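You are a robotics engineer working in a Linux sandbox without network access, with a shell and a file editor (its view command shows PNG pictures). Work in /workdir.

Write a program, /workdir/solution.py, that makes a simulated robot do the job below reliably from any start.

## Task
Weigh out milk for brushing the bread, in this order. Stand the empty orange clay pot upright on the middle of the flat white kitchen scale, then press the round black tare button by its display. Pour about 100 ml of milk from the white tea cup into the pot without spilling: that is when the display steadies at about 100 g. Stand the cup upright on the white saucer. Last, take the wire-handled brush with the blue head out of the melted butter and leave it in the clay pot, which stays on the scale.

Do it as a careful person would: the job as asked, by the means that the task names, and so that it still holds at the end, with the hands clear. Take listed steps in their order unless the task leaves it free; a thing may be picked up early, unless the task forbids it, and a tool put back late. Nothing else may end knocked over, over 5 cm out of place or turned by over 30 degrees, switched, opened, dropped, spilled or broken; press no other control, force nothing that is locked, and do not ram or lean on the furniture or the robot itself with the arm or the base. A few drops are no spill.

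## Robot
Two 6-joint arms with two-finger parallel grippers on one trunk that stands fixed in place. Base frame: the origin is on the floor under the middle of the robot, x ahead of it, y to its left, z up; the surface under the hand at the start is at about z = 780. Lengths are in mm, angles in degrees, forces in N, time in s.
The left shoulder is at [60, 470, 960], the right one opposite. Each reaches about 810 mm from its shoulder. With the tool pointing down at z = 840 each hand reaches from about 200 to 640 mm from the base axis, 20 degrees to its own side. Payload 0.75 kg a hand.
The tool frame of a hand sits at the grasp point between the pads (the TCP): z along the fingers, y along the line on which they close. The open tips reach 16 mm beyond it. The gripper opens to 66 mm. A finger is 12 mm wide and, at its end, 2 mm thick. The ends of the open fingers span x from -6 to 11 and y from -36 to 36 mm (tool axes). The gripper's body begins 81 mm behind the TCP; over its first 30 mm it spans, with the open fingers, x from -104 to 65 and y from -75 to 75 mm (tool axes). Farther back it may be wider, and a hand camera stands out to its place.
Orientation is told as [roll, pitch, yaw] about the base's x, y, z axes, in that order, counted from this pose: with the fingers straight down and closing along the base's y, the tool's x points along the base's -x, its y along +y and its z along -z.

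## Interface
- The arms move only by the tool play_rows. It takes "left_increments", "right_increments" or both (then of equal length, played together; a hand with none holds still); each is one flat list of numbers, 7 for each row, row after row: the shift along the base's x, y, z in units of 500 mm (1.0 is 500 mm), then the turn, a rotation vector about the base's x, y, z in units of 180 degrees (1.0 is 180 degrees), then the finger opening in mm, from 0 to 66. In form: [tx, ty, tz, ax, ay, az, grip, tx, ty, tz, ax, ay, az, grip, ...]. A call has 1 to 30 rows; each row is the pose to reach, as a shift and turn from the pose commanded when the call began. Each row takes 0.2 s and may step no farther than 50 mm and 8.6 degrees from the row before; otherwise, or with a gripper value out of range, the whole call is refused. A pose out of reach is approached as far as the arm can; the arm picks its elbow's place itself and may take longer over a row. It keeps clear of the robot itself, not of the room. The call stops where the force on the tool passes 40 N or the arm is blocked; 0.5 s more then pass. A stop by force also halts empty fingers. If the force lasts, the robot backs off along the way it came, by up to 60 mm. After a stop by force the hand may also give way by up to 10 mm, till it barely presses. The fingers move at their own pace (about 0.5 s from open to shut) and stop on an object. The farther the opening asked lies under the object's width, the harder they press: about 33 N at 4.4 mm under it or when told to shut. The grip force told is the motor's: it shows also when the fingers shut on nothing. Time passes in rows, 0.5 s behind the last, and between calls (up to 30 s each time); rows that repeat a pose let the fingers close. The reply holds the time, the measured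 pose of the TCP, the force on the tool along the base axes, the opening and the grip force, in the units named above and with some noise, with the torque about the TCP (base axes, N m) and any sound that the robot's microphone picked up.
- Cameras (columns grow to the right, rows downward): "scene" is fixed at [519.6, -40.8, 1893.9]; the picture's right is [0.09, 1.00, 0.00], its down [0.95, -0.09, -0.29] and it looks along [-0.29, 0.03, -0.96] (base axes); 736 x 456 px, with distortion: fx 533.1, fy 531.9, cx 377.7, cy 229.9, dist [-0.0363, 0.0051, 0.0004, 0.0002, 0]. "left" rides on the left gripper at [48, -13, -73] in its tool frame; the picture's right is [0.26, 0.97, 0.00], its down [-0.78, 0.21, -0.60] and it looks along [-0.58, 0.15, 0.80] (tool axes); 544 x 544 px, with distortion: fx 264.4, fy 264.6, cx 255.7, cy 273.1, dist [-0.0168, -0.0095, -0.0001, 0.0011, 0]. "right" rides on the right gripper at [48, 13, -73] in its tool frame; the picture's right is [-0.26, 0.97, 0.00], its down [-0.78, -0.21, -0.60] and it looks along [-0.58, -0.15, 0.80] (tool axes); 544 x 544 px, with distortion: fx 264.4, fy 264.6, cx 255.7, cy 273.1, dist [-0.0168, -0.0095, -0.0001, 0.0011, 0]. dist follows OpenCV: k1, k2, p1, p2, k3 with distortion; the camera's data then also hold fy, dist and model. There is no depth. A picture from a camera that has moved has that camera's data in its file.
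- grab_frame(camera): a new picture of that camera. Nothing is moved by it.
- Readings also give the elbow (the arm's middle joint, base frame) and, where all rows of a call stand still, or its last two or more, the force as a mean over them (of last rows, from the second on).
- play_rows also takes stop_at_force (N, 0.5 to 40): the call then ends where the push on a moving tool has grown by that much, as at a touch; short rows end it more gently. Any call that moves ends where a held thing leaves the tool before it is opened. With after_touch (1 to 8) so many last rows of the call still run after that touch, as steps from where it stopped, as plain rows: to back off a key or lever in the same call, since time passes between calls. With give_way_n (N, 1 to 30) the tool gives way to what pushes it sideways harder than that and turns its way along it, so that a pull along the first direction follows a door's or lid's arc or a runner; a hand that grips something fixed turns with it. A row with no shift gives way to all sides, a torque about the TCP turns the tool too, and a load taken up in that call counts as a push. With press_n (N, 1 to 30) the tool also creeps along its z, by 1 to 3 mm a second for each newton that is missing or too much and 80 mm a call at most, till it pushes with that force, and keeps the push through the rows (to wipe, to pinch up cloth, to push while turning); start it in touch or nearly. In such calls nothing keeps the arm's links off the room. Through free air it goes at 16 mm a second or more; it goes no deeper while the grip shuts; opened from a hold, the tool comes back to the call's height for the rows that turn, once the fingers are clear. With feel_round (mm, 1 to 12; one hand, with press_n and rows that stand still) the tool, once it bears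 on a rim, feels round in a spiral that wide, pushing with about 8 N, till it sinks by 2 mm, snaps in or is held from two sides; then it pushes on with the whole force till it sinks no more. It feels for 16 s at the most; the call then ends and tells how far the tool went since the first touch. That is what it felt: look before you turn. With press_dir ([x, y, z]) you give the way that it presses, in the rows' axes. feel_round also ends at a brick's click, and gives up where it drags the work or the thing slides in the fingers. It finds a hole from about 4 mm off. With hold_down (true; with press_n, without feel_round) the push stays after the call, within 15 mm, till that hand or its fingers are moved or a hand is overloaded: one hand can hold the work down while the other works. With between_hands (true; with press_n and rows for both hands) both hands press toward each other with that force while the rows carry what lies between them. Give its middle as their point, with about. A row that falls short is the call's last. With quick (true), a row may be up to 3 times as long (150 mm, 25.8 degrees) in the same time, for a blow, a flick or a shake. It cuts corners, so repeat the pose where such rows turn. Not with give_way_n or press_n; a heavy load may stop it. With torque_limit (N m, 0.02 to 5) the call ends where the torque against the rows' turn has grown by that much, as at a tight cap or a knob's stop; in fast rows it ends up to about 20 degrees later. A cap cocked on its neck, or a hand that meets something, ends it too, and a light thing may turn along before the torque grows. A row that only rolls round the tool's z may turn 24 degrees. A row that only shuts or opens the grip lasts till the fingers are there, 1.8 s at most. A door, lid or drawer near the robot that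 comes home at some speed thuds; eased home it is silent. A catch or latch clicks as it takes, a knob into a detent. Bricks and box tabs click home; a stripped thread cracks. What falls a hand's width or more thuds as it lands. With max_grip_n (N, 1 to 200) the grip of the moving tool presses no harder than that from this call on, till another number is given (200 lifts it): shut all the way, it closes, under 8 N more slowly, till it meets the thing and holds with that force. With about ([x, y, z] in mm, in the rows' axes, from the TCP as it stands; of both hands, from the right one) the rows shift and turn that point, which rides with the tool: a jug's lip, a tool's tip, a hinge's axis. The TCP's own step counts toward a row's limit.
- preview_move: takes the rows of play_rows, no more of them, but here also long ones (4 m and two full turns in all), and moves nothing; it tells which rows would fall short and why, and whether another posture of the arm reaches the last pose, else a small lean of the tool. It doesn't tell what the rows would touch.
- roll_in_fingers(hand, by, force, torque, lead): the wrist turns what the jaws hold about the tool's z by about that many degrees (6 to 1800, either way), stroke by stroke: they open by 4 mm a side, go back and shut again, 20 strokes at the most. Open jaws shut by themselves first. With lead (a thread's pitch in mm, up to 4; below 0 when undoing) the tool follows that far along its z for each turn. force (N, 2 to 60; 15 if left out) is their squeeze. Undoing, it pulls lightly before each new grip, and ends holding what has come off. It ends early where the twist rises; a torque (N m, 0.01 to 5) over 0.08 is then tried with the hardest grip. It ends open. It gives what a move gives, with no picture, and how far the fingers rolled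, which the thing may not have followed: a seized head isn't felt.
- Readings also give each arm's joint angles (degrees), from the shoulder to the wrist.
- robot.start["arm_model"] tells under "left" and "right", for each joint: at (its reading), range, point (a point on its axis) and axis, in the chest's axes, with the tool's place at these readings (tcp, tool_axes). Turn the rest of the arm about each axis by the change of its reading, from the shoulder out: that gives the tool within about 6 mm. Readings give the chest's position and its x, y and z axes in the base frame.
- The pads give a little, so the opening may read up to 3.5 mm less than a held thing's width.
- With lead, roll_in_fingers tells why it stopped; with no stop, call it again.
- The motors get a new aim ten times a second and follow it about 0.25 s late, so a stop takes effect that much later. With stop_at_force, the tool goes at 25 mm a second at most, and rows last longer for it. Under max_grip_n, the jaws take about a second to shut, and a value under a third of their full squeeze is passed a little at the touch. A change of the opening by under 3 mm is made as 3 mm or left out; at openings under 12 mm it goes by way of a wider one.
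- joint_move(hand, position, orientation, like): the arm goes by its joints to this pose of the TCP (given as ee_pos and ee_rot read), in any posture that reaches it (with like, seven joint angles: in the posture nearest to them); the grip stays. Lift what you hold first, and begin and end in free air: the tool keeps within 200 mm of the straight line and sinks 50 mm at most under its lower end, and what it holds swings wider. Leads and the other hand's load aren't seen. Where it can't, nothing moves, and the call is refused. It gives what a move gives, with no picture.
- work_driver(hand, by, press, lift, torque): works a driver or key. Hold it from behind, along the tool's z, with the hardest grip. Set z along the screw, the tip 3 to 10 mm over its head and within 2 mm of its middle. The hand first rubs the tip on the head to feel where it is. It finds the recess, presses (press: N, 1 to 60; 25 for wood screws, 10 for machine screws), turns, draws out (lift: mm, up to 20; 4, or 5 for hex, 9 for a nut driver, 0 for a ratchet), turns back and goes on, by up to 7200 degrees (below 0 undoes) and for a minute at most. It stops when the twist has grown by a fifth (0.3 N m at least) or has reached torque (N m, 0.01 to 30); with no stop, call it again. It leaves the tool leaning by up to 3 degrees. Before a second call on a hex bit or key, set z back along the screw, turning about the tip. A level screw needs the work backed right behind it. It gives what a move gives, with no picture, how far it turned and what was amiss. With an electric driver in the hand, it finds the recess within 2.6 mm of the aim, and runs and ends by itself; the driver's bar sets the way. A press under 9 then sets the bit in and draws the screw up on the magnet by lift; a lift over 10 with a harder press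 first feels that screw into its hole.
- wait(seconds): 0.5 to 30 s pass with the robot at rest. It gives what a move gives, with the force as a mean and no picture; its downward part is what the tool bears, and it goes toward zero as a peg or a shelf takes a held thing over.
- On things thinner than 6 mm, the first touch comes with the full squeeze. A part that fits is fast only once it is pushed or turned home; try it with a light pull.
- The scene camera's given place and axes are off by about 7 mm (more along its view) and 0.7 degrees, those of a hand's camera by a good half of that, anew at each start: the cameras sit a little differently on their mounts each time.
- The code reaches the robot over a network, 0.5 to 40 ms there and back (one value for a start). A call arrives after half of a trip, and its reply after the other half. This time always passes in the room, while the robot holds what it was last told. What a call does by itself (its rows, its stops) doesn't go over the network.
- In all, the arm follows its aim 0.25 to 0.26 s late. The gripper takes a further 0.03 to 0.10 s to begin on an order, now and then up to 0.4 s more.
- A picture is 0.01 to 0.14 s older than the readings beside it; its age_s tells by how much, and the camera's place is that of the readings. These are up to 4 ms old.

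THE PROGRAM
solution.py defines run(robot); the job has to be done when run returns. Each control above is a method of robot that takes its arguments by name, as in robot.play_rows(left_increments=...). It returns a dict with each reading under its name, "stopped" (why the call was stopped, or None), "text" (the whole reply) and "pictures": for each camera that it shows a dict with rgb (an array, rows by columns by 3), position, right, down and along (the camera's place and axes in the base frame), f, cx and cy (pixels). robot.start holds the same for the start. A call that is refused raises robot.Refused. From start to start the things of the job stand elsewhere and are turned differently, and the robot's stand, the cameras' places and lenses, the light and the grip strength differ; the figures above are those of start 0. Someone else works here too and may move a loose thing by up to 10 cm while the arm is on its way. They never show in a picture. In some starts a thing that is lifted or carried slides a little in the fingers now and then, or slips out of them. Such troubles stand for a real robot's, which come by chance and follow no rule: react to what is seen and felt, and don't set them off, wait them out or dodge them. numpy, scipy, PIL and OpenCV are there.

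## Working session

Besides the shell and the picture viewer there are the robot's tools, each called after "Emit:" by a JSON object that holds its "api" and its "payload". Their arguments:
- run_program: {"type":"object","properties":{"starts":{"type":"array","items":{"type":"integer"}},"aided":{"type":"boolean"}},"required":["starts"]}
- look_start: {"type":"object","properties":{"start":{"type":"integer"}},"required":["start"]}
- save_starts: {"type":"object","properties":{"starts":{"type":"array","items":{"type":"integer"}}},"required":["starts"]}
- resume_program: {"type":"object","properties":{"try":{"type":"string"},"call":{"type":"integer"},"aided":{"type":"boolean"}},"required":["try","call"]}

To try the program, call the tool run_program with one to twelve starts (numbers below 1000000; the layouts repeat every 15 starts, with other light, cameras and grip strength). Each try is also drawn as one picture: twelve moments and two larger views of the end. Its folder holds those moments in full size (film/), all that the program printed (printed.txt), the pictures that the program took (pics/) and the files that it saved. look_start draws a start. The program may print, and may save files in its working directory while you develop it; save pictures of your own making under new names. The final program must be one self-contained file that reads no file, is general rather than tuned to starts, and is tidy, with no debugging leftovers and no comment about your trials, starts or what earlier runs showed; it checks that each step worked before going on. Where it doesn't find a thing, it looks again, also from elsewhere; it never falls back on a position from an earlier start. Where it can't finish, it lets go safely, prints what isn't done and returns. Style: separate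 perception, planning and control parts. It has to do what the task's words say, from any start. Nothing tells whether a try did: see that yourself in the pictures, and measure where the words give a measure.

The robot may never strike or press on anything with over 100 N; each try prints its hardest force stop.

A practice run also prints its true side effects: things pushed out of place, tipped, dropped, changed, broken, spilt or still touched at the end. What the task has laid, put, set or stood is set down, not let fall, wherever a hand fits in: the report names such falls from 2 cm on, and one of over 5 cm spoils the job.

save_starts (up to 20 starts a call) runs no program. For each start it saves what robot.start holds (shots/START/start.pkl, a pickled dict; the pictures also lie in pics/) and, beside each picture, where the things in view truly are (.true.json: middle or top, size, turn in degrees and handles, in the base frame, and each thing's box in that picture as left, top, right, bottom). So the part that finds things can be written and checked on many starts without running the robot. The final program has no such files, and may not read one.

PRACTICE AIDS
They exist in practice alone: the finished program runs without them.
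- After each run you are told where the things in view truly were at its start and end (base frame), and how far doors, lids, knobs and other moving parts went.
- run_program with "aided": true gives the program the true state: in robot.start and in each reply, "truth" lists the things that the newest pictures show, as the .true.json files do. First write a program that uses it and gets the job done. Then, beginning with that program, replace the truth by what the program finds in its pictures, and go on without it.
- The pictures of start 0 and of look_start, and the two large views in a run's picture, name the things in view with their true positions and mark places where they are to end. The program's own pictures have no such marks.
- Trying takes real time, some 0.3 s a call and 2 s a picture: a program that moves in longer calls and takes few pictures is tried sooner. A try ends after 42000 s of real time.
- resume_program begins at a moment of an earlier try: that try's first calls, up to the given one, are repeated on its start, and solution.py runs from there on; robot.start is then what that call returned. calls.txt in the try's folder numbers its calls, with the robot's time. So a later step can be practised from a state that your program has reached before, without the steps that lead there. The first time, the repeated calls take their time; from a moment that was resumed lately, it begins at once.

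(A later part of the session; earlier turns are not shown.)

View /workdir/view/a.png

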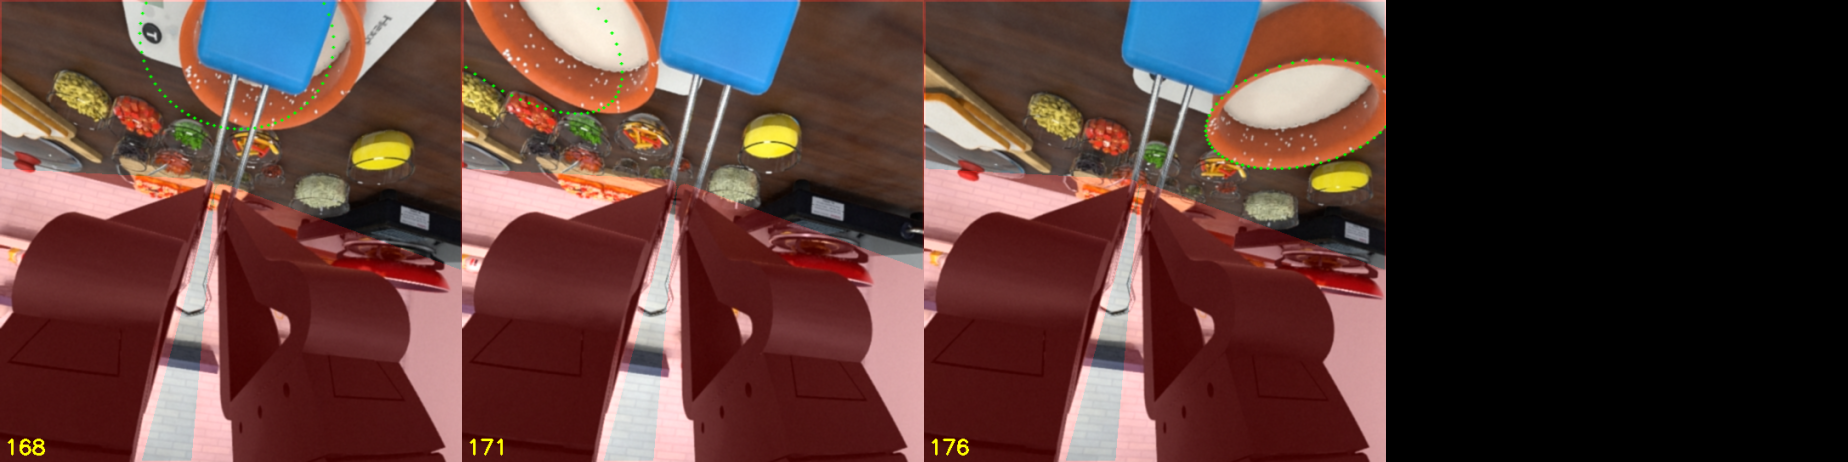

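```bash
cd /workdir && wc -l src/*.py && cat dev/mk.sh && cat src/a_head.py src/b_geom.py
```

```text
   13 src/a_head.py
  147 src/b_geom.py
  421 src/c_perc.py
  222 src/d_plan.py
  224 src/e_ctrl.py
  424 src/f_job.py
 1451 total
#!/bin/bash
cd /workdir; cat src/[a-f]_*.py $1 > solution.py; python -c "import ast;ast.parse(open('solution.py').read())"
"""Weigh out 100 g of milk into the clay pot and leave the basting brush in it.

Parts: geometry, perception, planning, control and the job itself.
Lengths are in mm, angles in degrees, weights in g, times in s.
"""
from contextlib import suppress
from dataclasses import dataclass, replace
from itertools import product

import cv2
import numpy as np
from scipy import ndimage
from scipy.spatial.transform import Rotation

# =============================================================================
# Geometry
# =============================================================================

X, Y, Z = np.eye(3)


def turn(vector):
    """The rotation matrix of a rotation vector."""
    return Rotation.from_rotvec(vector, degrees=True).as_matrix()


def turn_of(matrix):
    """The rotation vector of a rotation matrix."""
    return Rotation.from_matrix(matrix).as_rotvec(degrees=True)


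def squared_up(matrix):
    """The rotation matrix that is nearest to the given one."""
    return Rotation.from_matrix(matrix).as_matrix()


def heading(azimuth):
    """The level unit vector (or vectors) with this azimuth."""
    a = np.radians(azimuth)
    return np.stack([np.cos(a), np.sin(a), np.zeros_like(a)], axis=-1)


def azimuth_of(vector):
    return float(np.degrees(np.arctan2(vector[1], vector[0])))


def wrap(angle):
    return (angle + 180.0) % 360.0 - 180.0


def unit(vector):
    return vector / (np.linalg.norm(vector, axis=-1, keepdims=True) + 1e-12)


def level_distance(a, b):
    return float(np.hypot(a[0] - b[0], a[1] - b[1]))


class Pose:
    """A rigid placement: position p and axes R (as columns)."""

    def __init__(self, p=(0.0, 0.0, 0.0), R=None):
        self.p = np.array(p, float)
        self.R = np.eye(3) if R is None else np.array(R, float)

    def __matmul__(self, other):
        return Pose(self.p + self.R @ other.p, self.R @ other.R)

    def __call__(self, points):
        return np.asarray(points, float) @ self.R.T + self.p

    def inverse(self):
        return Pose(-self.R.T @ self.p, self.R.T)

    def shifted(self, shift):
        return Pose(self.p + shift, self.R)

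    def nudged(self, six):
        """Shifted by six[:3] and turned about its own origin by six[3:]."""
        return Pose(self.p + six[:3], turn(six[3:]) @ self.R)

    def toward(self, other, share):
        return self.nudged(share * self.gap_to(other))

    def gap_to(self, other):
        return np.r_[other.p - self.p, turn_of(other.R @ self.R.T)]

    @property
    def yaw(self):
        return azimuth_of(self.R[:, 0])

    @property
    def lean(self):
        """The angle between its z axis and the vertical."""
        return float(np.degrees(np.arccos(np.clip(self.R[2, 2], -1.0, 1.0))))


def upright(p, yaw=0.0):
    return Pose(p, turn(yaw * Z))


FINGERS_DOWN = np.diag([-1.0, 1.0, -1.0])


def fingers_down(p, yaw=0.0):
    return Pose(p, turn(yaw * Z) @ FINGERS_DOWN)


class Linkage:
    """An arm's kinematics: swing, shoulder, elbow and a roll-pitch-roll wrist."""

    FLANGE = np.array([[0.0, 0.0, 1.0], [0.0, 1.0, 0.0], [-1.0, 0.0, 0.0]])

    def __init__(self, model, chest):
        points = np.array(model["point"]) + chest
        self.shoulder, elbow, wrist = points[1], points[3], points[5]
        upper = elbow - self.shoulder
        self.lengths = (np.linalg.norm(upper), np.linalg.norm(wrist - elbow),
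                        np.linalg.norm(np.array(model["tcp"]) + chest - wrist))
        outward = heading(azimuth_of(wrist - self.shoulder))
        self.crank = np.degrees(np.arctan2(upper @ outward, upper[2])) - model["at"][1]
        self.limits = np.array(model["range"])[[0, 1, 3, 4, 5, 6]]

    def forearm_axes(self, q):
        return Rotation.from_euler("ZY", [q[0], q[1] + q[2] - 90.0], degrees=True).as_matrix()

    def elbow(self, q):
        slope = np.radians(q[1] + self.crank)
        return self.shoulder + self.lengths[0] * (np.sin(slope) * heading(q[0]) + np.cos(slope) * Z)

    def pose(self, q):
        forearm = self.forearm_axes(q)
        R = forearm @ Rotation.from_euler("XYX", q[3:], degrees=True).as_matrix() @ self.FLANGE
        return Pose(self.elbow(q) + self.lengths[1] * forearm[:, 0] + self.lengths[2] * R[:, 2], R)

    def wrist(self, pose):
        return pose.p - self.lengths[2] * pose.R[:, 2]

    def joints(self, pose):
        """The elbow-up joint angles that come nearest to the pose."""
        upper, fore, _ = self.lengths
        arm = self.wrist(pose) - self.shoulder
        span = np.clip(np.linalg.norm(arm), 50.0, upper + fore - 0.1)
        rise = np.degrees(np.arctan2(arm[2], np.hypot(arm[0], arm[1])))
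        at_shoulder = np.degrees(np.arccos((upper ** 2 + span ** 2 - fore ** 2) / (2 * upper * span)))
        at_wrist = np.degrees(np.arccos((fore ** 2 + span ** 2 - upper ** 2) / (2 * fore * span)))
        shoulder = 90.0 - rise - at_shoulder - self.crank
        q = [azimuth_of(arm), shoulder, 90.0 - rise + at_wrist - shoulder]
        hand = self.forearm_axes(q).T @ pose.R @ self.FLANGE.T
        return np.r_[q, Rotation.from_matrix(hand).as_euler("XYX", degrees=True)]

    def spare(self, pose):
        """How much farther the arm could stretch."""
        return sum(self.lengths[:2]) - np.linalg.norm(self.wrist(pose) - self.shoulder)

    def margin(self, pose):
        """How far the arm is from a full stretch and from its joints' ends; it should be above 0."""
        q = self.joints(pose)
        ends = np.minimum(q - self.limits[:, 0], self.limits[:, 1] - q).min()
        return float(min((self.spare(pose) - 25.0) / 2, ends - 8.0, q[4] - 12.0))
```

```bash
cd /workdir && cat src/f_job.py
```

```text
# =============================================================================
# The job
# =============================================================================

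TRIES = 5
TRAVEL_HEIGHT = TABLE + 170.0
LOOK_DISTANCE = {"scale": 310.0, "pot": 270.0, "cup": 250.0, "saucer": 290.0, "brush": 250.0}


class Job:
    def __init__(self, robot):
        self.body = Body(robot)
        self.left, self.right = Hand(self.body, "left"), Hand(self.body, "right")
        self.reader = DisplayReader()
        self.places = {}        # where each thing was last seen
        self.panel = None       # the scale's pose as the left hand sees it during the pour
        self.brush_is_set_down = False

    # --- Looking ------------------------------------------------------------------

    def park(self, hand):
        if level_distance(hand.pose.p, park_pose(hand.side).p) > 30.0:
            hand.rise(TRAVEL_HEIGHT)
            hand.go(park_pose(hand.side))

    def scan(self, view, hand, thing):
        """Where the scene camera has the thing, on this hand's side of the table; or None."""
        middle, half = work_area(hand.side)
        return search(view, thing, middle + thing.height * Z, half)

    def survey(self):
        """Finds the things roughly, and lets each hand measure itself against the scale."""
        self.park(self.right)
        self.park(self.left)
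        view = View(self.body.picture("scene"))
        scale = search(view, SCALE, np.array([390.0, 0.0, TABLE + SCALE.height]), (150.0, 200.0, 0.0))
        if not scale:
            return False
        for hand, thing in ((self.left, POT), (self.left, BRUSH), (self.right, CUP), (self.right, SAUCER)):
            found = self.scan(view, hand, thing)
            if found:
                self.places[thing.name] = found.p
        if not self.calibrate(self.right, scale):
            return False
        self.park(self.right)
        return self.calibrate(self.left, scale)

    def calibrate(self, hand, scale):
        """The level scale shows how the tool is truly turned; the fingertips show where the camera sits."""
        turns = attitudes(scale.yaw + np.arange(-6, 7, 4))
        for pose in look_poses(hand, scale.p, LOOK_DISTANCE["scale"]):
            hand.go(pose)
            view = hand.view()
            seen = search(view, SCALE, scale.p, (66.0, 66.0, 30.0), turns, (5.0, 5.0, 8.0))
            if seen:
                break
        else:
            return False
        hand.bias = turn(scale.yaw * Z) @ seen.R.T @ hand.bias
        tool, in_camera = hand.pose, view.pose.inverse() @ seen
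        hand.arm.set_grip(GAPE)
        for pose in fingertip_poses(hand, tool @ hand.camera @ in_camera):
            hand.go(pose)
            place = camera_place(hand.view(whole=True), hand.tips, hand.side)
            if place is not None:
                hand.camera = Pose(hand.pose.inverse()(place), hand.camera.R)
                break
        seen = tool @ hand.camera @ in_camera
        lift = TABLE + SCALE.height - seen.p[2]
        hand.level, hand.scale = hand.level + lift, seen.shifted(lift * Z)
        return True

    def leads(self, hand, thing):
        """Where to look for a thing: where it was, where the scene camera has it, then all over."""
        if thing.name in self.places:
            yield self.places[thing.name], 0
        self.park(hand)
        found = self.scan(View(self.body.picture("scene")), hand, thing)
        if found:
            yield from ((found.p, k) for k in range(3))
        middle, half = work_area(hand.side)
        yield from ((place, 0) for place in grid(middle + thing.height * Z, (0.0, half[1], 0.0), 220.0))

    def look_at(self, hand, thing, place, side):
        """The thing's pose as seen from above the place, or None."""
        for _ in range(2):
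            hand.rise(TRAVEL_HEIGHT)
            hand.go(look_poses(hand, place, LOOK_DISTANCE[thing.name])[side])
            view = hand.view()
            found = search(view, thing, np.r_[place[:2], TABLE + thing.height + 5.0], (140.0, 140.0, 20.0))
            if not found or level_distance(found.p, place) < 50.0:
                break
            place = found.p
        return with_handle(view, found) if found and thing is CUP else found

    def locate(self, hand, thing):
        for place, side in self.leads(hand, thing):
            found = self.look_at(hand, thing, place, side)
            if found:
                self.places[thing.name] = found.p
                return found
        raise Unable(f"the {thing.name} isn't found")

    def views_of_scale(self):
        """The right hand's pictures of the scale from one side after another, each with the scale's pose."""
        hand = self.right
        hand.rise(TRAVEL_HEIGHT)
        for pose in look_poses(hand, hand.scale(DISPLAY / 2), 240.0)[::-1]:
            hand.go(pose)
            view = hand.view()
            scale = track(view, PANEL, hand.scale, 24.0) or track(view, PANEL, hand.scale, 120.0)
            if scale:
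                if level_distance(scale.p, hand.scale.p) > 20.0:
                    shift = (scale.p - hand.scale.p) * (1, 1, 0)
                    self.left.scale, hand.scale = self.left.scale.shifted(shift), hand.scale.shifted(shift)
                yield view, scale

    def centred_pot(self, leeway):
        """The pot's pose if it stands so near the middle of the scale, else None."""
        for view, scale in self.views_of_scale():
            pot = track(view, POT, pot_place(scale), leeway)
            if pot and level_distance(pot.p, scale(PAN)) < leeway:
                return upright(np.r_[pot.p[:2], pot_place(self.right.scale).p[2]])
        return None

    def read_scale(self):
        """The weight on the display, or None if it can't be read from any side."""
        weights = (self.reader.read(view, scale) for view, scale in self.views_of_scale())
        return next((weight for weight in weights if weight is not None), None)

    # --- Handling -------------------------------------------------------------------

    def pick(self, hand, thing, plan):
        """Takes the thing, looking again on the way down, and lifts it a little."""
        for _ in range(TRIES):
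            pose, hold = plan(hand, self.locate(hand, thing))
            hand.arm.set_grip(GAPE)
            for height in (75.0, 40.0):
                hand.go((pose @ hold).shifted(height * Z))
                pose = track(hand.view(), thing, pose)
                if not pose:
                    break
            else:
                if thing is BRUSH:
                    hand.arm.set_grip(BRUSH_GAPE)
                hand.settle(pose @ hold, speed=50.0)
                if hand.tips[:, 2].min() < ground(hand.scale, hand.pose.p) + 14.0:
                    hand.land()
                if hand.take(thing, pose):
                    return hand.carry(hand.load_pose.shifted(22.0 * Z), speed=40.0)
                hand.release()
        raise Unable(f"the {thing.name} can't be taken")

    def lift(self, hand, height):
        """Takes the held thing straight up till its origin is at this height, unless it is higher."""
        for _ in range(TRIES):
            gap = height - hand.load_pose.p[2]
            if gap > 7.0:
                hand.carry(hand.load_pose.shifted(min(gap, 90.0) * Z), speed=60.0)

    def transfer(self, hand, goal):
        """Carries the held thing to the goal in short legs, going up first if the goal is higher."""
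        self.lift(hand, goal.p[2])
        way = carrying_way(hand, hand.load_pose, goal)
        for first in range(0, len(way), 4):
            hand.carry(*way[first:first + 4])

    def set_down(self, hand, goal):
        """Lowers the held thing till it stands, and lets go."""
        hand.settle(goal.shifted(22.0 * Z) @ hand.hold, speed=60.0)
        hand.carry(goal.shifted(10.0 * Z), speed=30.0)
        if hand.load is BRUSH:      # too light to be felt
            hand.settle(goal @ hand.hold, speed=30.0)
        else:
            hand.land()
        self.places[hand.load.name] = hand.load_pose.p
        hand.release()

    def put_back(self, hand):
        """Sets the held thing down where it was taken."""
        goal = way_back(hand)
        if level_distance(hand.load_pose.p, goal.p) > 20.0:
            self.transfer(hand, goal.shifted(max(hand.load_pose.p[2] - goal.p[2], 40.0) * Z))
        self.set_down(hand, way_back(hand))

    def pot_on_scale(self):
        """The pot's pose as the right hand sees it. A pot that has left the scale's middle is put back first."""
        for _ in range(TRIES):
            pot = self.centred_pot(24.0)
            if pot:
                return pot
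            self.do(self.stand_pot_on_scale)
        raise Unable("the pot doesn't stay on the scale")

    def press_button(self, force):
        hand = self.right
        hand.go(button_press(hand, hand.scale(BUTTON)).shifted([-25.0, 0.0, 100.0]))
        scale = track(hand.view(), PANEL, hand.scale, 24.0)
        if not scale:
            raise Mishap("the tare button isn't seen")
        press = button_press(hand, scale(BUTTON))
        hand.arm.set_grip(SHUT)
        hand.settle(press.shifted(18.0 * Z), speed=80.0)
        hand.go(press.shifted(8.0 * Z), speed=30.0)
        hand.land(force)
        hand.rise(TRAVEL_HEIGHT)
        hand.arm.set_grip(GAPE)

    def approach_saucer(self):
        """Brings the cup nearly over the saucer, looking as it goes. Gives the cup's goal, or None."""
        hand, place = self.right, self.places.get("saucer")
        if place is None:
            return None
        yaw = azimuth_of(place - hand.load_pose.p) - 90.0
        for short, above in ((90.0, 98.0), (40.0, 55.0), (12.0, 28.0)):
            goal = standing_pose(hand, cup_place(place), yaw)
            self.transfer(hand, goal.shifted(above * Z + short * unit((hand.load_pose.p - place) * (1, 1, 0))))
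            saucer = saucer_under(hand.view(), hand.load_pose, place)
            if not saucer:
                return None
            place = self.places["saucer"] = saucer.p
        return standing_pose(hand, cup_place(place), yaw)

    def approach_pot(self, pot):
        """Brings the brush near the pot and finds the pot again. Gives the brush's goal, or None."""
        hand = self.left
        for k in range(3):
            self.transfer(hand, lookouts(hand, resting_brush(hand, pot))[k])
            seen = track(hand.view(), POT, pot)
            if seen:
                return resting_brush(hand, seen)
        return None

    # --- Pouring --------------------------------------------------------------------

    def start_watch(self):
        """Whether the left hand, from its place by the display, sees the scale with the pot on it."""
        view = self.left.view()
        self.panel = track(view, PANEL, self.left.scale, 40.0)
        return bool(self.panel and track(view, POT, pot_place(self.panel), 24.0))

    def watch_weight(self):
        """The weight that the left hand sees, or None."""
        for _ in range(3):
            view = self.left.view()
            self.panel = fit(view, PANEL, self.panel, (3.0, 3.0, 3.0, 1.0, 1.0, 1.0)).pose
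            weight = self.reader.read(view, self.panel)
            if weight is not None:
                return weight
        return None

    def steady_weight(self):
        weight = self.watch_weight()
        for _ in range(TRIES):
            self.body.call("wait", seconds=1.0)
            before, weight = weight, self.watch_weight()
            if None not in (before, weight) and abs(weight - before) <= 1:
                return weight
        return None

    def pour_briskly(self, path, tilt):
        """Tilts this far, on while the display is short of the target, then back. Gives the farthest tilt."""
        hand, last = self.right, False

        def play(*runs):
            hand.arm.follow([hand.as_read(path.tilted(t) @ hand.hold) for t in np.concatenate(runs)])

        play(ramp(WAITING_TILT, tilt - 16.0, 3.0), ramp(tilt - 16.0, tilt, 2.0))
        while not last:
            weight = self.watch_weight()
            before, (tilt, last) = tilt, next_tilt(tilt, TARGET if weight is None else weight)
            play(ramp(before, tilt, 2.0), *([[tilt] * 2, ramp(tilt, WAITING_TILT, 4.0)] if last else []))
        return tilt

    def weigh_out(self, path):
        """Pours till the display steadies near the target. Gives the weight, or None if it isn't seen."""
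        weight, tilt = self.steady_weight(), FLOWING_TILT
        for _ in range(3):
            if weight is None or not -5 < weight < TARGET - 8.0:
                break
            self.right.check_load()
            self.right.insist_on_hold()
            tilt = self.pour_briskly(path, tilt)
            weight = self.steady_weight()
        return weight

    # --- The steps: each call makes one attempt and tells whether the step is done ----

    def stand_pot_on_scale(self):
        hand, middle = self.left, pot_place(self.left.scale).p
        self.park(self.right)
        self.pick(hand, POT, pot_grasp)
        self.lift(hand, middle[2] + 26.0)
        hand.insist_on_hold()
        if hand.load_pose.p[0] > middle[0] + 15.0:      # keep to the near part of the table, off the bowls
            self.transfer(hand, hand.load_pose.shifted((middle[0] - hand.load_pose.p[0]) * X))
        goal = standing_pose(hand, middle, hand.load_pose.yaw)
        self.transfer(hand, goal.shifted(26.0 * Z))
        self.set_down(hand, goal)
        self.park(hand)
        return self.centred_pot(14.0) is not None

    def tare(self):
        for force in (5.0, 14.0, 25.0):
            self.pot_on_scale()
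            self.press_button(force)
            if self.read_scale() in (-1, 0, 1):
                return True
        return False

    def pour_milk(self):
        hand, pot = self.right, self.pot_on_scale()
        self.pick(hand, CUP, cup_grasp)
        hand.insist_on_hold()
        path, watch = plan_pour(hand, pot), watch_way(self.left.scale)
        self.lift(hand, path.beside.p[2])
        hand.insist_on_hold()
        self.transfer(hand, path.beside)
        hand.insist_on_hold()
        hand.carry(path.waiting, speed=50.0, turn_speed=12.0)
        hand.settle(path.waiting @ hand.hold, speed=50.0)
        try:
            self.left.go(*watch)
            weight = self.weigh_out(path) if self.start_watch() else None
        finally:
            self.left.go(*watch[-2::-1], park_pose(self.left.side))
            hand.feel_load()
            if hand.load:
                hand.check_load()
                hand.carry(path.beside, speed=50.0, turn_speed=15.0)
        if weight is None:
            raise Mishap("the display or the pot isn't seen")
        if weight < TARGET - 20.0:
            raise Mishap(f"the display shows only {weight} g")
        if weight > TARGET + 25.0:
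            raise Unable(f"too much milk ran out, {weight} g")
        print(f"The display steadied at {weight} g.")
        return True

    def stand_cup_on_saucer(self):
        hand = self.right
        if hand.load:
            goal = self.approach_saucer()
            if not goal:
                raise Mishap("the saucer isn't seen past the cup")
        else:
            cup = self.locate(hand, CUP)
            saucer = saucer_under(hand.view(), cup, cup.p) or self.locate(hand, SAUCER)
            if level_distance(cup.p, saucer.p) < 15.0:
                return True
            self.pick(hand, CUP, cup_grasp)
            goal = standing_pose(hand, cup_place(saucer.p), hand.load_pose.yaw)
            self.transfer(hand, goal.shifted(40.0 * Z))
        self.set_down(hand, goal)
        return False

    def leave_brush_in_pot(self):
        hand = self.left
        self.park(self.right)
        pot = self.locate(hand, POT)
        if level_distance(pot.p, hand.scale(PAN)) > 24.0:
            self.park(hand)
            self.pot_on_scale()
            return False
        if holds_brush(hand.view(), pot):
            if self.brush_is_set_down:
                return True
            self.places["brush"] = pot.p        # it fell in: take it again and set it down
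        self.brush_is_set_down = False
        self.pick(hand, BRUSH, lambda _, brush: brush_grasp(hand, brush, hand.view()))
        goal = self.approach_pot(pot)
        if not goal:
            raise Mishap("the pot isn't seen past the brush")
        self.transfer(hand, goal.shifted(65.0 * Z))
        self.set_down(hand, goal)
        self.brush_is_set_down = True
        return False

    # --- Seeing it through ----------------------------------------------------------

    def do(self, step):
        """Repeats a step till it is done; after a mishap it begins again with empty hands."""
        for _ in range(TRIES + 1):
            try:
                if step():
                    return
            except Mishap as mishap:
                print(f"Trying again: {mishap}.")
                self.withdraw()
        raise Unable("it didn't work out in several attempts")

    def withdraw(self):
        """Sets down whatever is still held, where it was taken or else where it is, and parks the hands."""
        for hand in (self.left, self.right):
            with suppress(Mishap):
                if hand.load:
                    self.put_back(hand)
            with suppress(Mishap):
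                if hand.load:
                    hand.land()
            with suppress(Mishap):
                if hand.arm.grip == SHUT:
                    hand.release()
                self.park(hand)


def run(robot):
    job = Job(robot)
    steps = {"finding the scale": job.survey,
             "standing the pot on the scale": job.stand_pot_on_scale,
             "pressing the tare button": job.tare,
             "pouring the milk": job.pour_milk,
             "standing the cup on the saucer": job.stand_cup_on_saucer,
             "leaving the brush in the pot": job.leave_brush_in_pot}
    try:
        for name in list(steps):
            job.do(steps[name])
            del steps[name]
    except (Unable, robot.Refused) as trouble:
        print(f"Stopped: {trouble}. Not done: {', '.join(steps)}.")
    with suppress(robot.Refused):
        job.withdraw()
```

```bash
cd /workdir && cat src/c_perc.py
```

```text
# =============================================================================
# Perception
# =============================================================================

TABLE = 780.0

# Each cue maps a picture to a value that is high on one kind of surface.
CUES = {
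    "white": lambda r, g, b: np.minimum(np.minimum(r, g), b),
    "dark": lambda r, g, b: 1.0 - r,
    "orange": lambda r, g, b: 1.5 * (r - b),
    "blue": lambda r, g, b: b - r,
}


class View:
    """A picture with its lens, its place, and the part that the fingers leave free."""

    def __init__(self, picture):
        self.rgb = cv2.GaussianBlur(picture["rgb"].astype(np.float32) / 255.0, (0, 0), 0.7)
        self.focal = np.array([picture["f"], picture["fy"]])
        self.centre = np.array([picture["cx"], picture["cy"]])
        self.distortion = np.array(picture["dist"], float)
        axes = np.array([picture["right"], picture["down"], picture["along"]]).T
        self.pose = Pose(picture["position"], squared_up(axes))
        self.free = np.pad(np.ones(np.array(self.rgb.shape[:2]) - 4, np.uint8), 2)
        self.cues = {}

    def pixels(self, points):
        local = self.pose.inverse()(points)
        x, y = np.moveaxis(np.clip(local[..., :2] / np.maximum(local[..., 2:], 1e-3), -1.8, 1.8), -1, 0)
        k1, k2, p1, p2, k3 = self.distortion
        rr = np.minimum(x * x + y * y, 2.8)
        gain = 1 + rr * (k1 + rr * (k2 + rr * k3))
        bent = [x * gain + 2 * p1 * x * y + p2 * (rr + 2 * x * x),
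                y * gain + 2 * p2 * x * y + p1 * (rr + 2 * y * y)]
        return np.stack(bent, axis=-1) * self.focal + self.centre

    def ray(self, pixel):
        bent = ((pixel - self.centre) / self.focal).reshape(1, 1, 2)
        return self.pose.R @ unit(np.append(cv2.undistortPoints(bent, np.eye(3), self.distortion), 1.0))

    def sample(self, cue, pixels):
        """The cue's value at the pixels, and whether each of them can be seen."""
        if cue not in self.cues:
            self.cues[cue] = CUES[cue](*np.moveaxis(self.rgb, -1, 0))
        at = [pixels[..., 1], pixels[..., 0]]
        return (ndimage.map_coordinates(self.cues[cue], at, order=1, mode="nearest"),
                ndimage.map_coordinates(self.free, at, order=0) > 0)


# --- The hand's own fingers ---------------------------------------------------

def fingertips(width, side):
    """The two fingertip corners that the hand's camera sees, the nearer first, in the tool frame."""
    return np.array([[6.0, -side * width / 2, 16.0], [6.0, side * width / 2, 16.0]])


def finger_wedges(side):
    """For each finger, the two directions in the picture between which it runs from its tip."""
    return 90.0 + side * np.array([[93.0, 15.0], [-70.0, 5.0]])


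def hide_fingers(view, tips, side):
    for apex, (first, last) in zip(view.pixels(tips), finger_wedges(side)):
        wedge = np.vstack([apex, apex + 1000 * heading(np.linspace(first, last, 4))[:, :2]])
        corners = [wedge.round().astype(np.int32)]
        cv2.fillPoly(view.free, corners, 0)
        cv2.polylines(view.free, corners, True, 0, 16)


def camera_place(view, tips, side):
    """Where the camera truly is, from its dark fingertips seen against white; or None."""
    patch = grid(np.zeros(3), (40, 40, 0), 1.0)[:, :2].reshape(81, 81, 2)
    normal, moment = np.zeros((3, 3)), np.zeros(3)
    for tip, wedge in zip(tips, finger_wedges(side)):
        pixels = view.pixels(tip) + patch
        value, _ = view.sample("white", pixels)
        low, high = np.percentile(value, [2, 80])
        labels, count = ndimage.label(value < 0.6 * low + 0.4 * high)
        if high - low < 0.2 or count == 0:
            return None
        finger = pixels[labels == 1 + np.bincount(labels.ravel())[1:].argmax()]
        apex = finger[np.argsort(finger @ heading(wedge.mean())[:2])[:4]].mean(axis=0)
        across = np.eye(3) - np.outer(view.ray(apex), view.ray(apex))
        normal, moment = normal + across, moment + across @ tip
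    place = np.linalg.solve(normal, moment)
    rays_meet = np.linalg.norm(across @ (place - tips[-1])) < 1.0
    return place if rays_meet and np.linalg.norm(place - view.pose.p) < 30.0 else None


# --- What the things look like ------------------------------------------------

@dataclass
class Edge:
    """Points of an outline, level in a thing's frame, with the directions in which a cue falls."""
    cue: str
    points: np.ndarray
    outward: np.ndarray
    glossy: bool = False    # a glossy edge may just as well rise as fall

    def fall(self, inner, outer):
        return np.abs(inner - outer) if self.glossy else inner - outer


def circle(cue, radius, count, centre=(0.0, 0.0, 0.0), glossy=False):
    rays = heading(np.arange(count) * 360.0 / count)
    return Edge(cue, centre + radius * rays, rays, glossy)


def lines(cue, ends, step, z=0.0):
    """Straight edges, each given by its two ends; the cue is high on their left."""
    points, outward = [], []
    for a, b in np.dstack([ends, np.full((len(ends), 2), z)]):
        count = max(int(np.linalg.norm(b - a) / step), 1)
        points += [a + (b - a) * (k + 0.5) / count for k in range(count)]
        outward += [np.cross(unit(b - a), Z)] * count
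    return Edge(cue, np.array(points), np.array(outward))


def rectangle(cue, centre, half, cut, step):
    """The edge of a rectangle, without the last `cut` mm at each corner."""
    a, b = half
    sides = np.array([[(a, cut - b), (a, b - cut)], [(a - cut, b), (cut - a, b)]])
    return lines(cue, np.vstack([sides, -sides]) + centre[:2], step, centre[2])


def wire(cue, half_way, thickness, step):
    """Both sides of a wire that runs along the corners and back along their mirror image."""
    corners = np.vstack([half_way, np.array(half_way)[-2::-1] * (1, -1)])
    middle = lines(cue, np.stack([corners[:-1], corners[1:]], axis=1), step)
    outward = np.vstack([middle.outward, -middle.outward])
    return Edge(cue, np.tile(middle.points, (2, 1)) + thickness / 2 * outward, outward)


def attitudes(yaws, slopes=(0.0,)):
    return np.array([turn(yaw * Z) @ turn(-slope * Y) for yaw, slope in product(yaws, slopes)])


@dataclass
class Thing:
    """What a thing looks like, about an origin that is `height` above the surface under it."""
    name: str
    height: float
    edges: list
    colour: tuple           # a cue, its least value, and the radii round the origin that have it
    grain: float            # the step of the coarse search
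    turns: np.ndarray       # the attitudes in which it may be found
    play: tuple             # how far a coarse attitude may be off, about each axis
    nods: tuple = (0.0,)    # the changes of slope that a second look tries
    other_edges: list = ()  # its outline on a pale ground, if that differs


POT_RADIUS, CUP_RADIUS = 60.3, 44.2
PAN = np.array([0.0, 18.0, 0.0])
BUTTON = np.array([54.8, -86.0, 2.7])
DISPLAY, DISPLAY_HALF = np.array([0.0, -86.0, 2.3]), (29.9, 11.9)
ROUND = (attitudes([0.0]), (0.7, 0.7, 0.01))

POT = Thing("pot", 62.0, [circle("orange", POT_RADIUS, 60)], ("orange", 0.4, [55.0, 57.5]), 4.0, *ROUND)
CUP = Thing("cup", 84.5, [circle("white", CUP_RADIUS, 60)], ("white", 0.35, [20.0, 36.0]), 3.0, *ROUND)
SAUCER = Thing("saucer", 12.0, [circle("white", 70.3, 60)], ("white", 0.45, [25.0, 58.0]), 4.0, *ROUND)
HANDLE = Thing("cup's handle", CUP.height,
               [lines("white", [[(54, -4.5), (74, -4.5)], [(74, 4.5), (54, 4.5)]], 2.0, z=-35.0)],
               CUP.colour, 4.0, attitudes(range(0, 360, 3)), ROUND[1])
CONTROLS = [rectangle("dark", DISPLAY, DISPLAY_HALF, 2.0, 6.0), circle("dark", 9.0, 12, BUTTON)]
SCALE = Thing("scale", 17.5, [rectangle("white", np.zeros(3), (85.0, 110.0), 20.0, 9.0), *CONTROLS],
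              ("white", 0.4, [40.0, 72.0]), 6.0, attitudes(range(0, 360, 6)), (0.7, 0.7, 8.0))
PANEL = Thing("scale's display", SCALE.height,
              [lines("white", [[(-85, -30), (-85, -90)], [(-65, -110), (65, -110)], [(85, -90), (85, -50)]], 7.0),
               *CONTROLS], SCALE.colour, 4.5, SCALE.turns, (2.5, 2.5, 2.5))
HEAD_SIDES = [[(-12, -17), (12, -17)], [(14.5, -15), (14.5, 15)], [(12, 17), (-12, 17)]]
WIRES = wire("white", [(18, 5), (93.5, 4.2), (100.5, 8), (108.5, 7.5), (113.5, 0)], 2.6, 5.0)
BRUSH = Thing("brush", 27.0, [lines("blue", HEAD_SIDES, 2.5), WIRES],
              ("blue", 0.15, [6.0, 12.0]), 2.5, attitudes(range(0, 360, 3), range(-12, 85, 12)), (5.0, 6.0, 4.0),
              tuple(range(-9, 10, 3)), [lines("blue", HEAD_SIDES, 2.5), replace(WIRES, glossy=True)])
HEAD = replace(BRUSH, edges=BRUSH.edges[:1], other_edges=())
CLOSE_UPS = {
    "pot": replace(POT, edges=[circle("orange", POT_RADIUS, 150)], grain=2.0),
    "cup": replace(CUP, edges=[circle("white", radius, 120, glossy=True) for radius in (43.4, 40.4)], grain=1.2),
    "brush": replace(BRUSH, edges=[lines("blue", HEAD_SIDES, 1.5), replace(WIRES, glossy=True)], grain=2.0),
}


# --- Finding them ---------------------------------------------------------------

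def grid(centre, half, step):
    axes = [np.arange(-(h // s), h // s + 1) * s for h, s in zip(half, np.broadcast_to(step, 3))]
    return centre + np.stack(np.meshgrid(*axes), axis=-1).reshape(-1, 3)


def with_colour(view, thing, places):
    """Those of the places that have the thing's colour, the strongest first."""
    cue, least, radii = thing.colour
    points = np.vstack([circle(cue, radius, 7).points for radius in radii])
    value, free = view.sample(cue, view.pixels(places[:, None] + points))
    good = (((value > least) & free).sum(axis=1) >= 0.65 * free.sum(axis=1)) & (free.mean(axis=1) > 0.2)
    return places[good][np.argsort(-value[good].mean(axis=1))]


def likeness(view, thing, places, turns):
    """For each place with its attitude, how much the picture looks like the thing there, up to 1."""
    total = seen = 0.0
    for edge in thing.edges:
        sides = np.stack([edge.points + s * thing.grain * edge.outward for s in (-0.8, 0.8)])
        points = places[:, None, None] + sides @ turns.transpose(0, 2, 1)[:, None]
        value, free = view.sample(edge.cue, view.pixels(points))
        free = free.all(axis=1)
        total = total + (np.tanh(edge.fall(value[:, 0], value[:, 1]) / 0.12) * free).sum(axis=1)
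        seen = seen + free.sum(axis=1)
    return total / (0.7 * seen + 0.3 * sum(len(edge.points) for edge in thing.edges))


def likely_poses(view, thing, places, turns, count=3):
    """The best few matches among the places with their attitudes that differ from one another."""
    scores = [score for k in range(0, len(places), 1000)
              for score in likeness(view, thing, places[k:k + 1000], turns[k:k + 1000])]
    best = []
    for k in np.argsort(scores)[::-1][:200]:
        pose = Pose(places[k], turns[k])
        if len(best) < count and all(np.abs(pose.gap_to(other)).max() > 3 * thing.grain for other in best):
            best.append(pose)
    return best


def trace(view, edge, pose, reach):
    """Looks across the edge, up to `reach` mm away, for where the picture has it."""
    pixels = view.pixels(pose(edge.points))
    along = unit(view.pixels(pose(edge.points + np.cross(Z, edge.outward))) - pixels)
    out = view.pixels(pose(edge.points + edge.outward)) - pixels
    across = out - along * (out * along).sum(axis=1, keepdims=True)
    span = np.maximum(reach * np.linalg.norm(across, axis=1), 2.0)[:, None]
    across, shares = unit(across), np.linspace(-1.0, 1.0, 33)
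    probes = pixels[:, None] + (span * shares)[..., None] * across[:, None]
    inner, free = view.sample(edge.cue, probes - across[:, None])
    outer, _ = view.sample(edge.cue, probes + across[:, None])
    fall = edge.fall(inner, outer)
    peaks = np.pad((fall[:, 1:-1] >= fall[:, :-2]) & (fall[:, 1:-1] > fall[:, 2:]), ((0, 0), (1, 1)))
    merit = peaks * (fall > 0.035) * np.sqrt(np.abs(fall)) * np.exp(-shares ** 2)
    best, rows = merit.argmax(axis=1), np.arange(len(pixels))
    seen = free[:, 16]
    return probes[rows, best], across, seen, seen & free[rows, best] & (merit[rows, best] > 0)


@dataclass
class Sighting:
    pose: Pose
    match: float            # the share of the visible outline that the picture confirms
    visible: float          # the share of the outline that is in view


def fit(view, thing, guess, doubt, pivot=None):
    """Fits the outline to the picture; doubt is how far each shift and turn of the pivot may be off."""
    guess = Pose(guess.p, squared_up(guess.R))
    pivot = pivot or guess
    local = pivot.inverse() @ guess
    points = np.vstack([edge.points for edge in thing.edges])
    stiffness, change = np.diag(1.0 / np.array(doubt) ** 2), np.zeros(6)

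    def pose(six):
        return pivot @ Pose().nudged(six) @ local

    for reach in np.array([2.0, 1.4, 1.0, 0.6, 0.4]) * thing.grain:
        traces = [trace(view, edge, pose(change), reach) for edge in thing.edges]
        hits, across, seen, found = (np.concatenate(part) for part in zip(*traces))

        def miss(six):
            return ((view.pixels(pose(six)(points)) - hits) * across).sum(axis=1)

        for _ in range(3):
            misses = miss(change)
            slope = np.array([miss(change + 0.01 * step) - misses for step in np.eye(6)]).T / 0.01
            spread = max(1.5 * np.median(np.abs(misses[found])), 0.4) if found.any() else 1.0
            weighted = slope.T * (found / (spread ** 2 + misses ** 2))
            change -= np.linalg.solve(weighted @ slope + stiffness, weighted @ misses + stiffness @ change)
    tolerance = 1.0 + 0.5 * view.focal[0] / np.linalg.norm(guess(points) - view.pose.p, axis=1)
    confirmed = found & (np.abs(miss(change)) < tolerance)
    return Sighting(pose(change), confirmed.sum() / max(seen.sum(), 1), seen.mean())


def best_fit(view, thing, places, turns, doubt):
    """The pose of the thing near one of the places, in about one of the attitudes; or None if it isn't there."""
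    likely = likely_poses(view, thing, np.repeat(places, len(turns), axis=0), np.tile(turns, (len(places), 1, 1)))
    fits = [fit(view, thing, pose, doubt) for pose in likely]
    fits = [one for one in fits if one.match > 0.6 and one.match * one.visible > 0.15]
    if not fits and thing.other_edges:
        return best_fit(view, replace(thing, edges=thing.other_edges, other_edges=()), places, turns, doubt)
    return max(fits, key=lambda one: one.match * (0.5 + one.visible)).pose if fits else None


def search(view, thing, centre, half, turns=None, play=None):
    """Looks for the thing in a box, at the places that have its colour."""
    turns = thing.turns if turns is None else turns
    places = with_colour(view, thing, grid(centre, half, (thing.grain, thing.grain, 10.0)))[:270000 // len(turns)]
    return best_fit(view, thing, places, turns, (30.0, 30.0, 6.0 + half[2] / 3, *(play or thing.play)))


def track(view, thing, pose, reach=16.0):
    """Looks for the thing close to where it is thought to be."""
    places = grid(pose.p, (reach, reach, 10.0), (thing.grain / 1.5, thing.grain / 1.5, 5.0))
    found = best_fit(view, thing, places, pose.R @ attitudes([0.0], thing.nods), (10.0, 10.0, 6.0, *thing.play))
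    return found if found and np.abs(found.p - pose.p).max() < reach + 6.0 else None


def track_held(view, thing, tool, pose, moves):
    """Looks for a thing between the fingers, which hide most of it; it may have made one of the moves."""
    def pinched(candidate):
        """A vessel's rim has to lie well behind the fingertips, or it wouldn't be held."""
        return thing is BRUSH or candidate.inverse()(tool(16.0 * Z))[2] < -6.0

    local, close_up = tool.inverse() @ pose, CLOSE_UPS[thing.name]
    poses = [pose, *filter(pinched, (tool @ move @ local for move in moves))]
    likely = likely_poses(view, close_up, np.array([p.p for p in poses]), np.array([p.R for p in poses]), 4)
    fits = [fit(view, close_up, guess, (2.0, 1.5, 3.0, 2.0, 2.0, 1.5), tool) for guess in (pose, *likely)]
    scores = np.array([one.match * one.visible * pinched(one.pose) for one in fits])
    scores[0] *= 1.2
    return fits[scores.argmax()].pose if scores.max() > 0.15 else None


def seatings():
    """The ways in which the shutting fingers may shift a thing."""
    return [Pose(shift) for shift in grid(np.zeros(3), (6.0, 5.0, 6.0), (1.5, 1.25, 1.5))]


def slides(thing):
    """The ways in which a thing may slide between the pads, swing in their plane and sway out of it."""
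    across, swings, sways = {"pot": (range(-8, 9, 2), [0], [0]),
                             "cup": (range(-8, 9, 2), range(-12, 13, 4), [0]),
                             "brush": (range(-9, 22, 3), range(-48, 13, 4), [-3, 0, 3])}[thing.name]
    turns = [turn(sway * X) @ turn(swing * Y) for swing, sway in product(swings, sways)]
    return [Pose([x, 0.0, z], R) for x, z, R in product(across, range(-6, 40, 2), turns)]


def saucer_under(view, cup, place):
    """Looks for the saucer round the place, in what the cup leaves free of the picture."""
    rings = [circle("white", radius, 24, z * Z).points for radius, z in ((47.0, 0.0), (46.0, -50.0), (36.0, -86.0))]
    outline = view.pixels(cup(np.vstack(rings))).round().astype(np.int32)
    cv2.fillConvexPoly(view.free, cv2.convexHull(outline), 0)
    return search(view, SAUCER, np.r_[place[:2], TABLE + SAUCER.height], (140.0, 140.0, 10.0))


def holds_brush(view, pot):
    """Whether the brush's head lies in the pot."""
    return search(view, HEAD, pot.p - 30.0 * Z, (45.0, 45.0, 10.0), attitudes(range(0, 360, 10), [36.0])) is not None


def clutter(view, tool):
    """How patchy the table looks where the fingers would come down; near 0 where it is bare."""
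    points = tool(np.vstack([grid(side * 26.0 * Y, (24.0, 16.0, 0.0), 4.0) for side in (-1, 1)]))
    points[:, 2] = TABLE + 25.0
    value, free = view.sample("dark", view.pixels(points))
    return value[free].std() if free.any() else 0.0


def with_handle(view, cup):
    """The cup's pose with x toward its handle, or None if the handle can't be made out."""
    scores = likeness(view, HANDLE, np.tile(cup.p, (len(HANDLE.turns), 1)), HANDLE.turns)
    return Pose(cup.p, HANDLE.turns[scores.argmax()]) if scores.max() > 0.6 else None


# --- Reading the display ----------------------------------------------------------

# The pen strokes of the display's type, in hundredths of its size.
STROKES = {
    "0": "24,4 16,9 11,22 11,49 16,61 28,65 39,61 44,49 44,23 39,9 30,4 24,4",
    "1": "12,56 30,65 30,6 | 11,5 48,5",
    "2": "11,55 18,63 32,64 41,60 44,49 40,39 16,18 9,5 46,6",
    "3": "11,55 19,63 34,64 43,57 42,44 26,34 43,28 46,15 38,5 18,5 9,15",
    "4": "40,4 40,64 31,61 6,20 50,19",
    "5": "43,64 13,64 12,35 31,41 43,35 46,18 38,6 20,5 10,14",
    "6": "43,58 35,64 20,63 11,49 12,18 19,6 32,4 43,9 46,24 42,36 32,39 10,33",
    "7": "10,64 46,64 29,31 24,20 22,4",
    "8": "21,34 11,50 15,62 30,65 43,59 43,44 22,34 10,26 12,9 28,3 43,8 47,23 34,38",
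    "9": "12,12 22,4 37,7 45,23 44,53 37,62 25,65 14,60 10,48 13,34 22,29 41,33",
    "g": "47,48 46,-7 38,-15 23,-16 13,-10 | 47,43 25,48 14,45 10,28 14,9 23,5 47,11",
    "-": "9,26 24,26",
}
ADVANCES = {"g": 61.1, "-": 33.3, " ": 27.8, **dict.fromkeys("0123456789", 55.6)}


class DisplayReader:
    """Reads the scale by comparing its display with a drawing of every weight."""

    WEIGHTS = np.arange(-9, 600)
    SPOTS = grid(np.zeros(3), (28.0, 10.0, 0.0), 1.0)

    def __init__(self):
        ink = np.array([self.drawn(f"{weight} g") for weight in self.WEIGHTS])
        x, y, _ = (self.SPOTS / np.append(DISPLAY_HALF, 1.0)).T
        self.shading = np.linalg.qr(np.c_[x ** 0, x, y, x * x, x ** 30, y ** 16])[0]
        self.drawings = [self.contrast(ndimage.gaussian_filter(ink, (0, 0.6 * blur, blur)).reshape(len(ink), -1))
                         for blur in (0.7, 1.1, 1.6)]

    @staticmethod
    def drawn(text):
        """The ink of the text at each spot. The pen is a quarter wider than high."""
        length = sum(ADVANCES[letter] for letter in text)
        size = min(0.215, 51.4 / length)
        canvas, start = np.zeros((21 * 10, 57 * 8), np.uint8), -length / 2
        for letter in text:
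            for stroke in STROKES[letter].split("|") if letter in STROKES else ():
                corners = np.array([corner.split(",") for corner in stroke.split()], float) + (start, -24.0)
                corners = (corners * size + (28.5, 10.5)) * (8, 10) - 0.5
                cv2.polylines(canvas, [corners.round().astype(np.int32)], False, 255, round(100 * size))
            start += ADVANCES[letter]
        return cv2.resize(canvas, (57, 21), interpolation=cv2.INTER_AREA).astype(float)

    def contrast(self, patches):
        return unit(patches - patches @ self.shading @ self.shading.T)

    def read(self, view, scale):
        """The weight shown, or None if it isn't clear."""
        shifts = grid(DISPLAY, (1.5, 1.0, 0.0), 0.5)
        patches, free = view.sample("dark", view.pixels(scale(shifts[:, None] + self.SPOTS)))
        patches = self.contrast(patches)
        scores = np.max([(drawings @ patches.T).max(axis=1) for drawings in self.drawings], axis=0)
        second, best = np.sort(scores)[-2:]
        clear = free.all() and best > 0.85 and 1.0 - second > 1.15 * (1.0 - best)
        return int(self.WEIGHTS[scores.argmax()]) if clear else None
```

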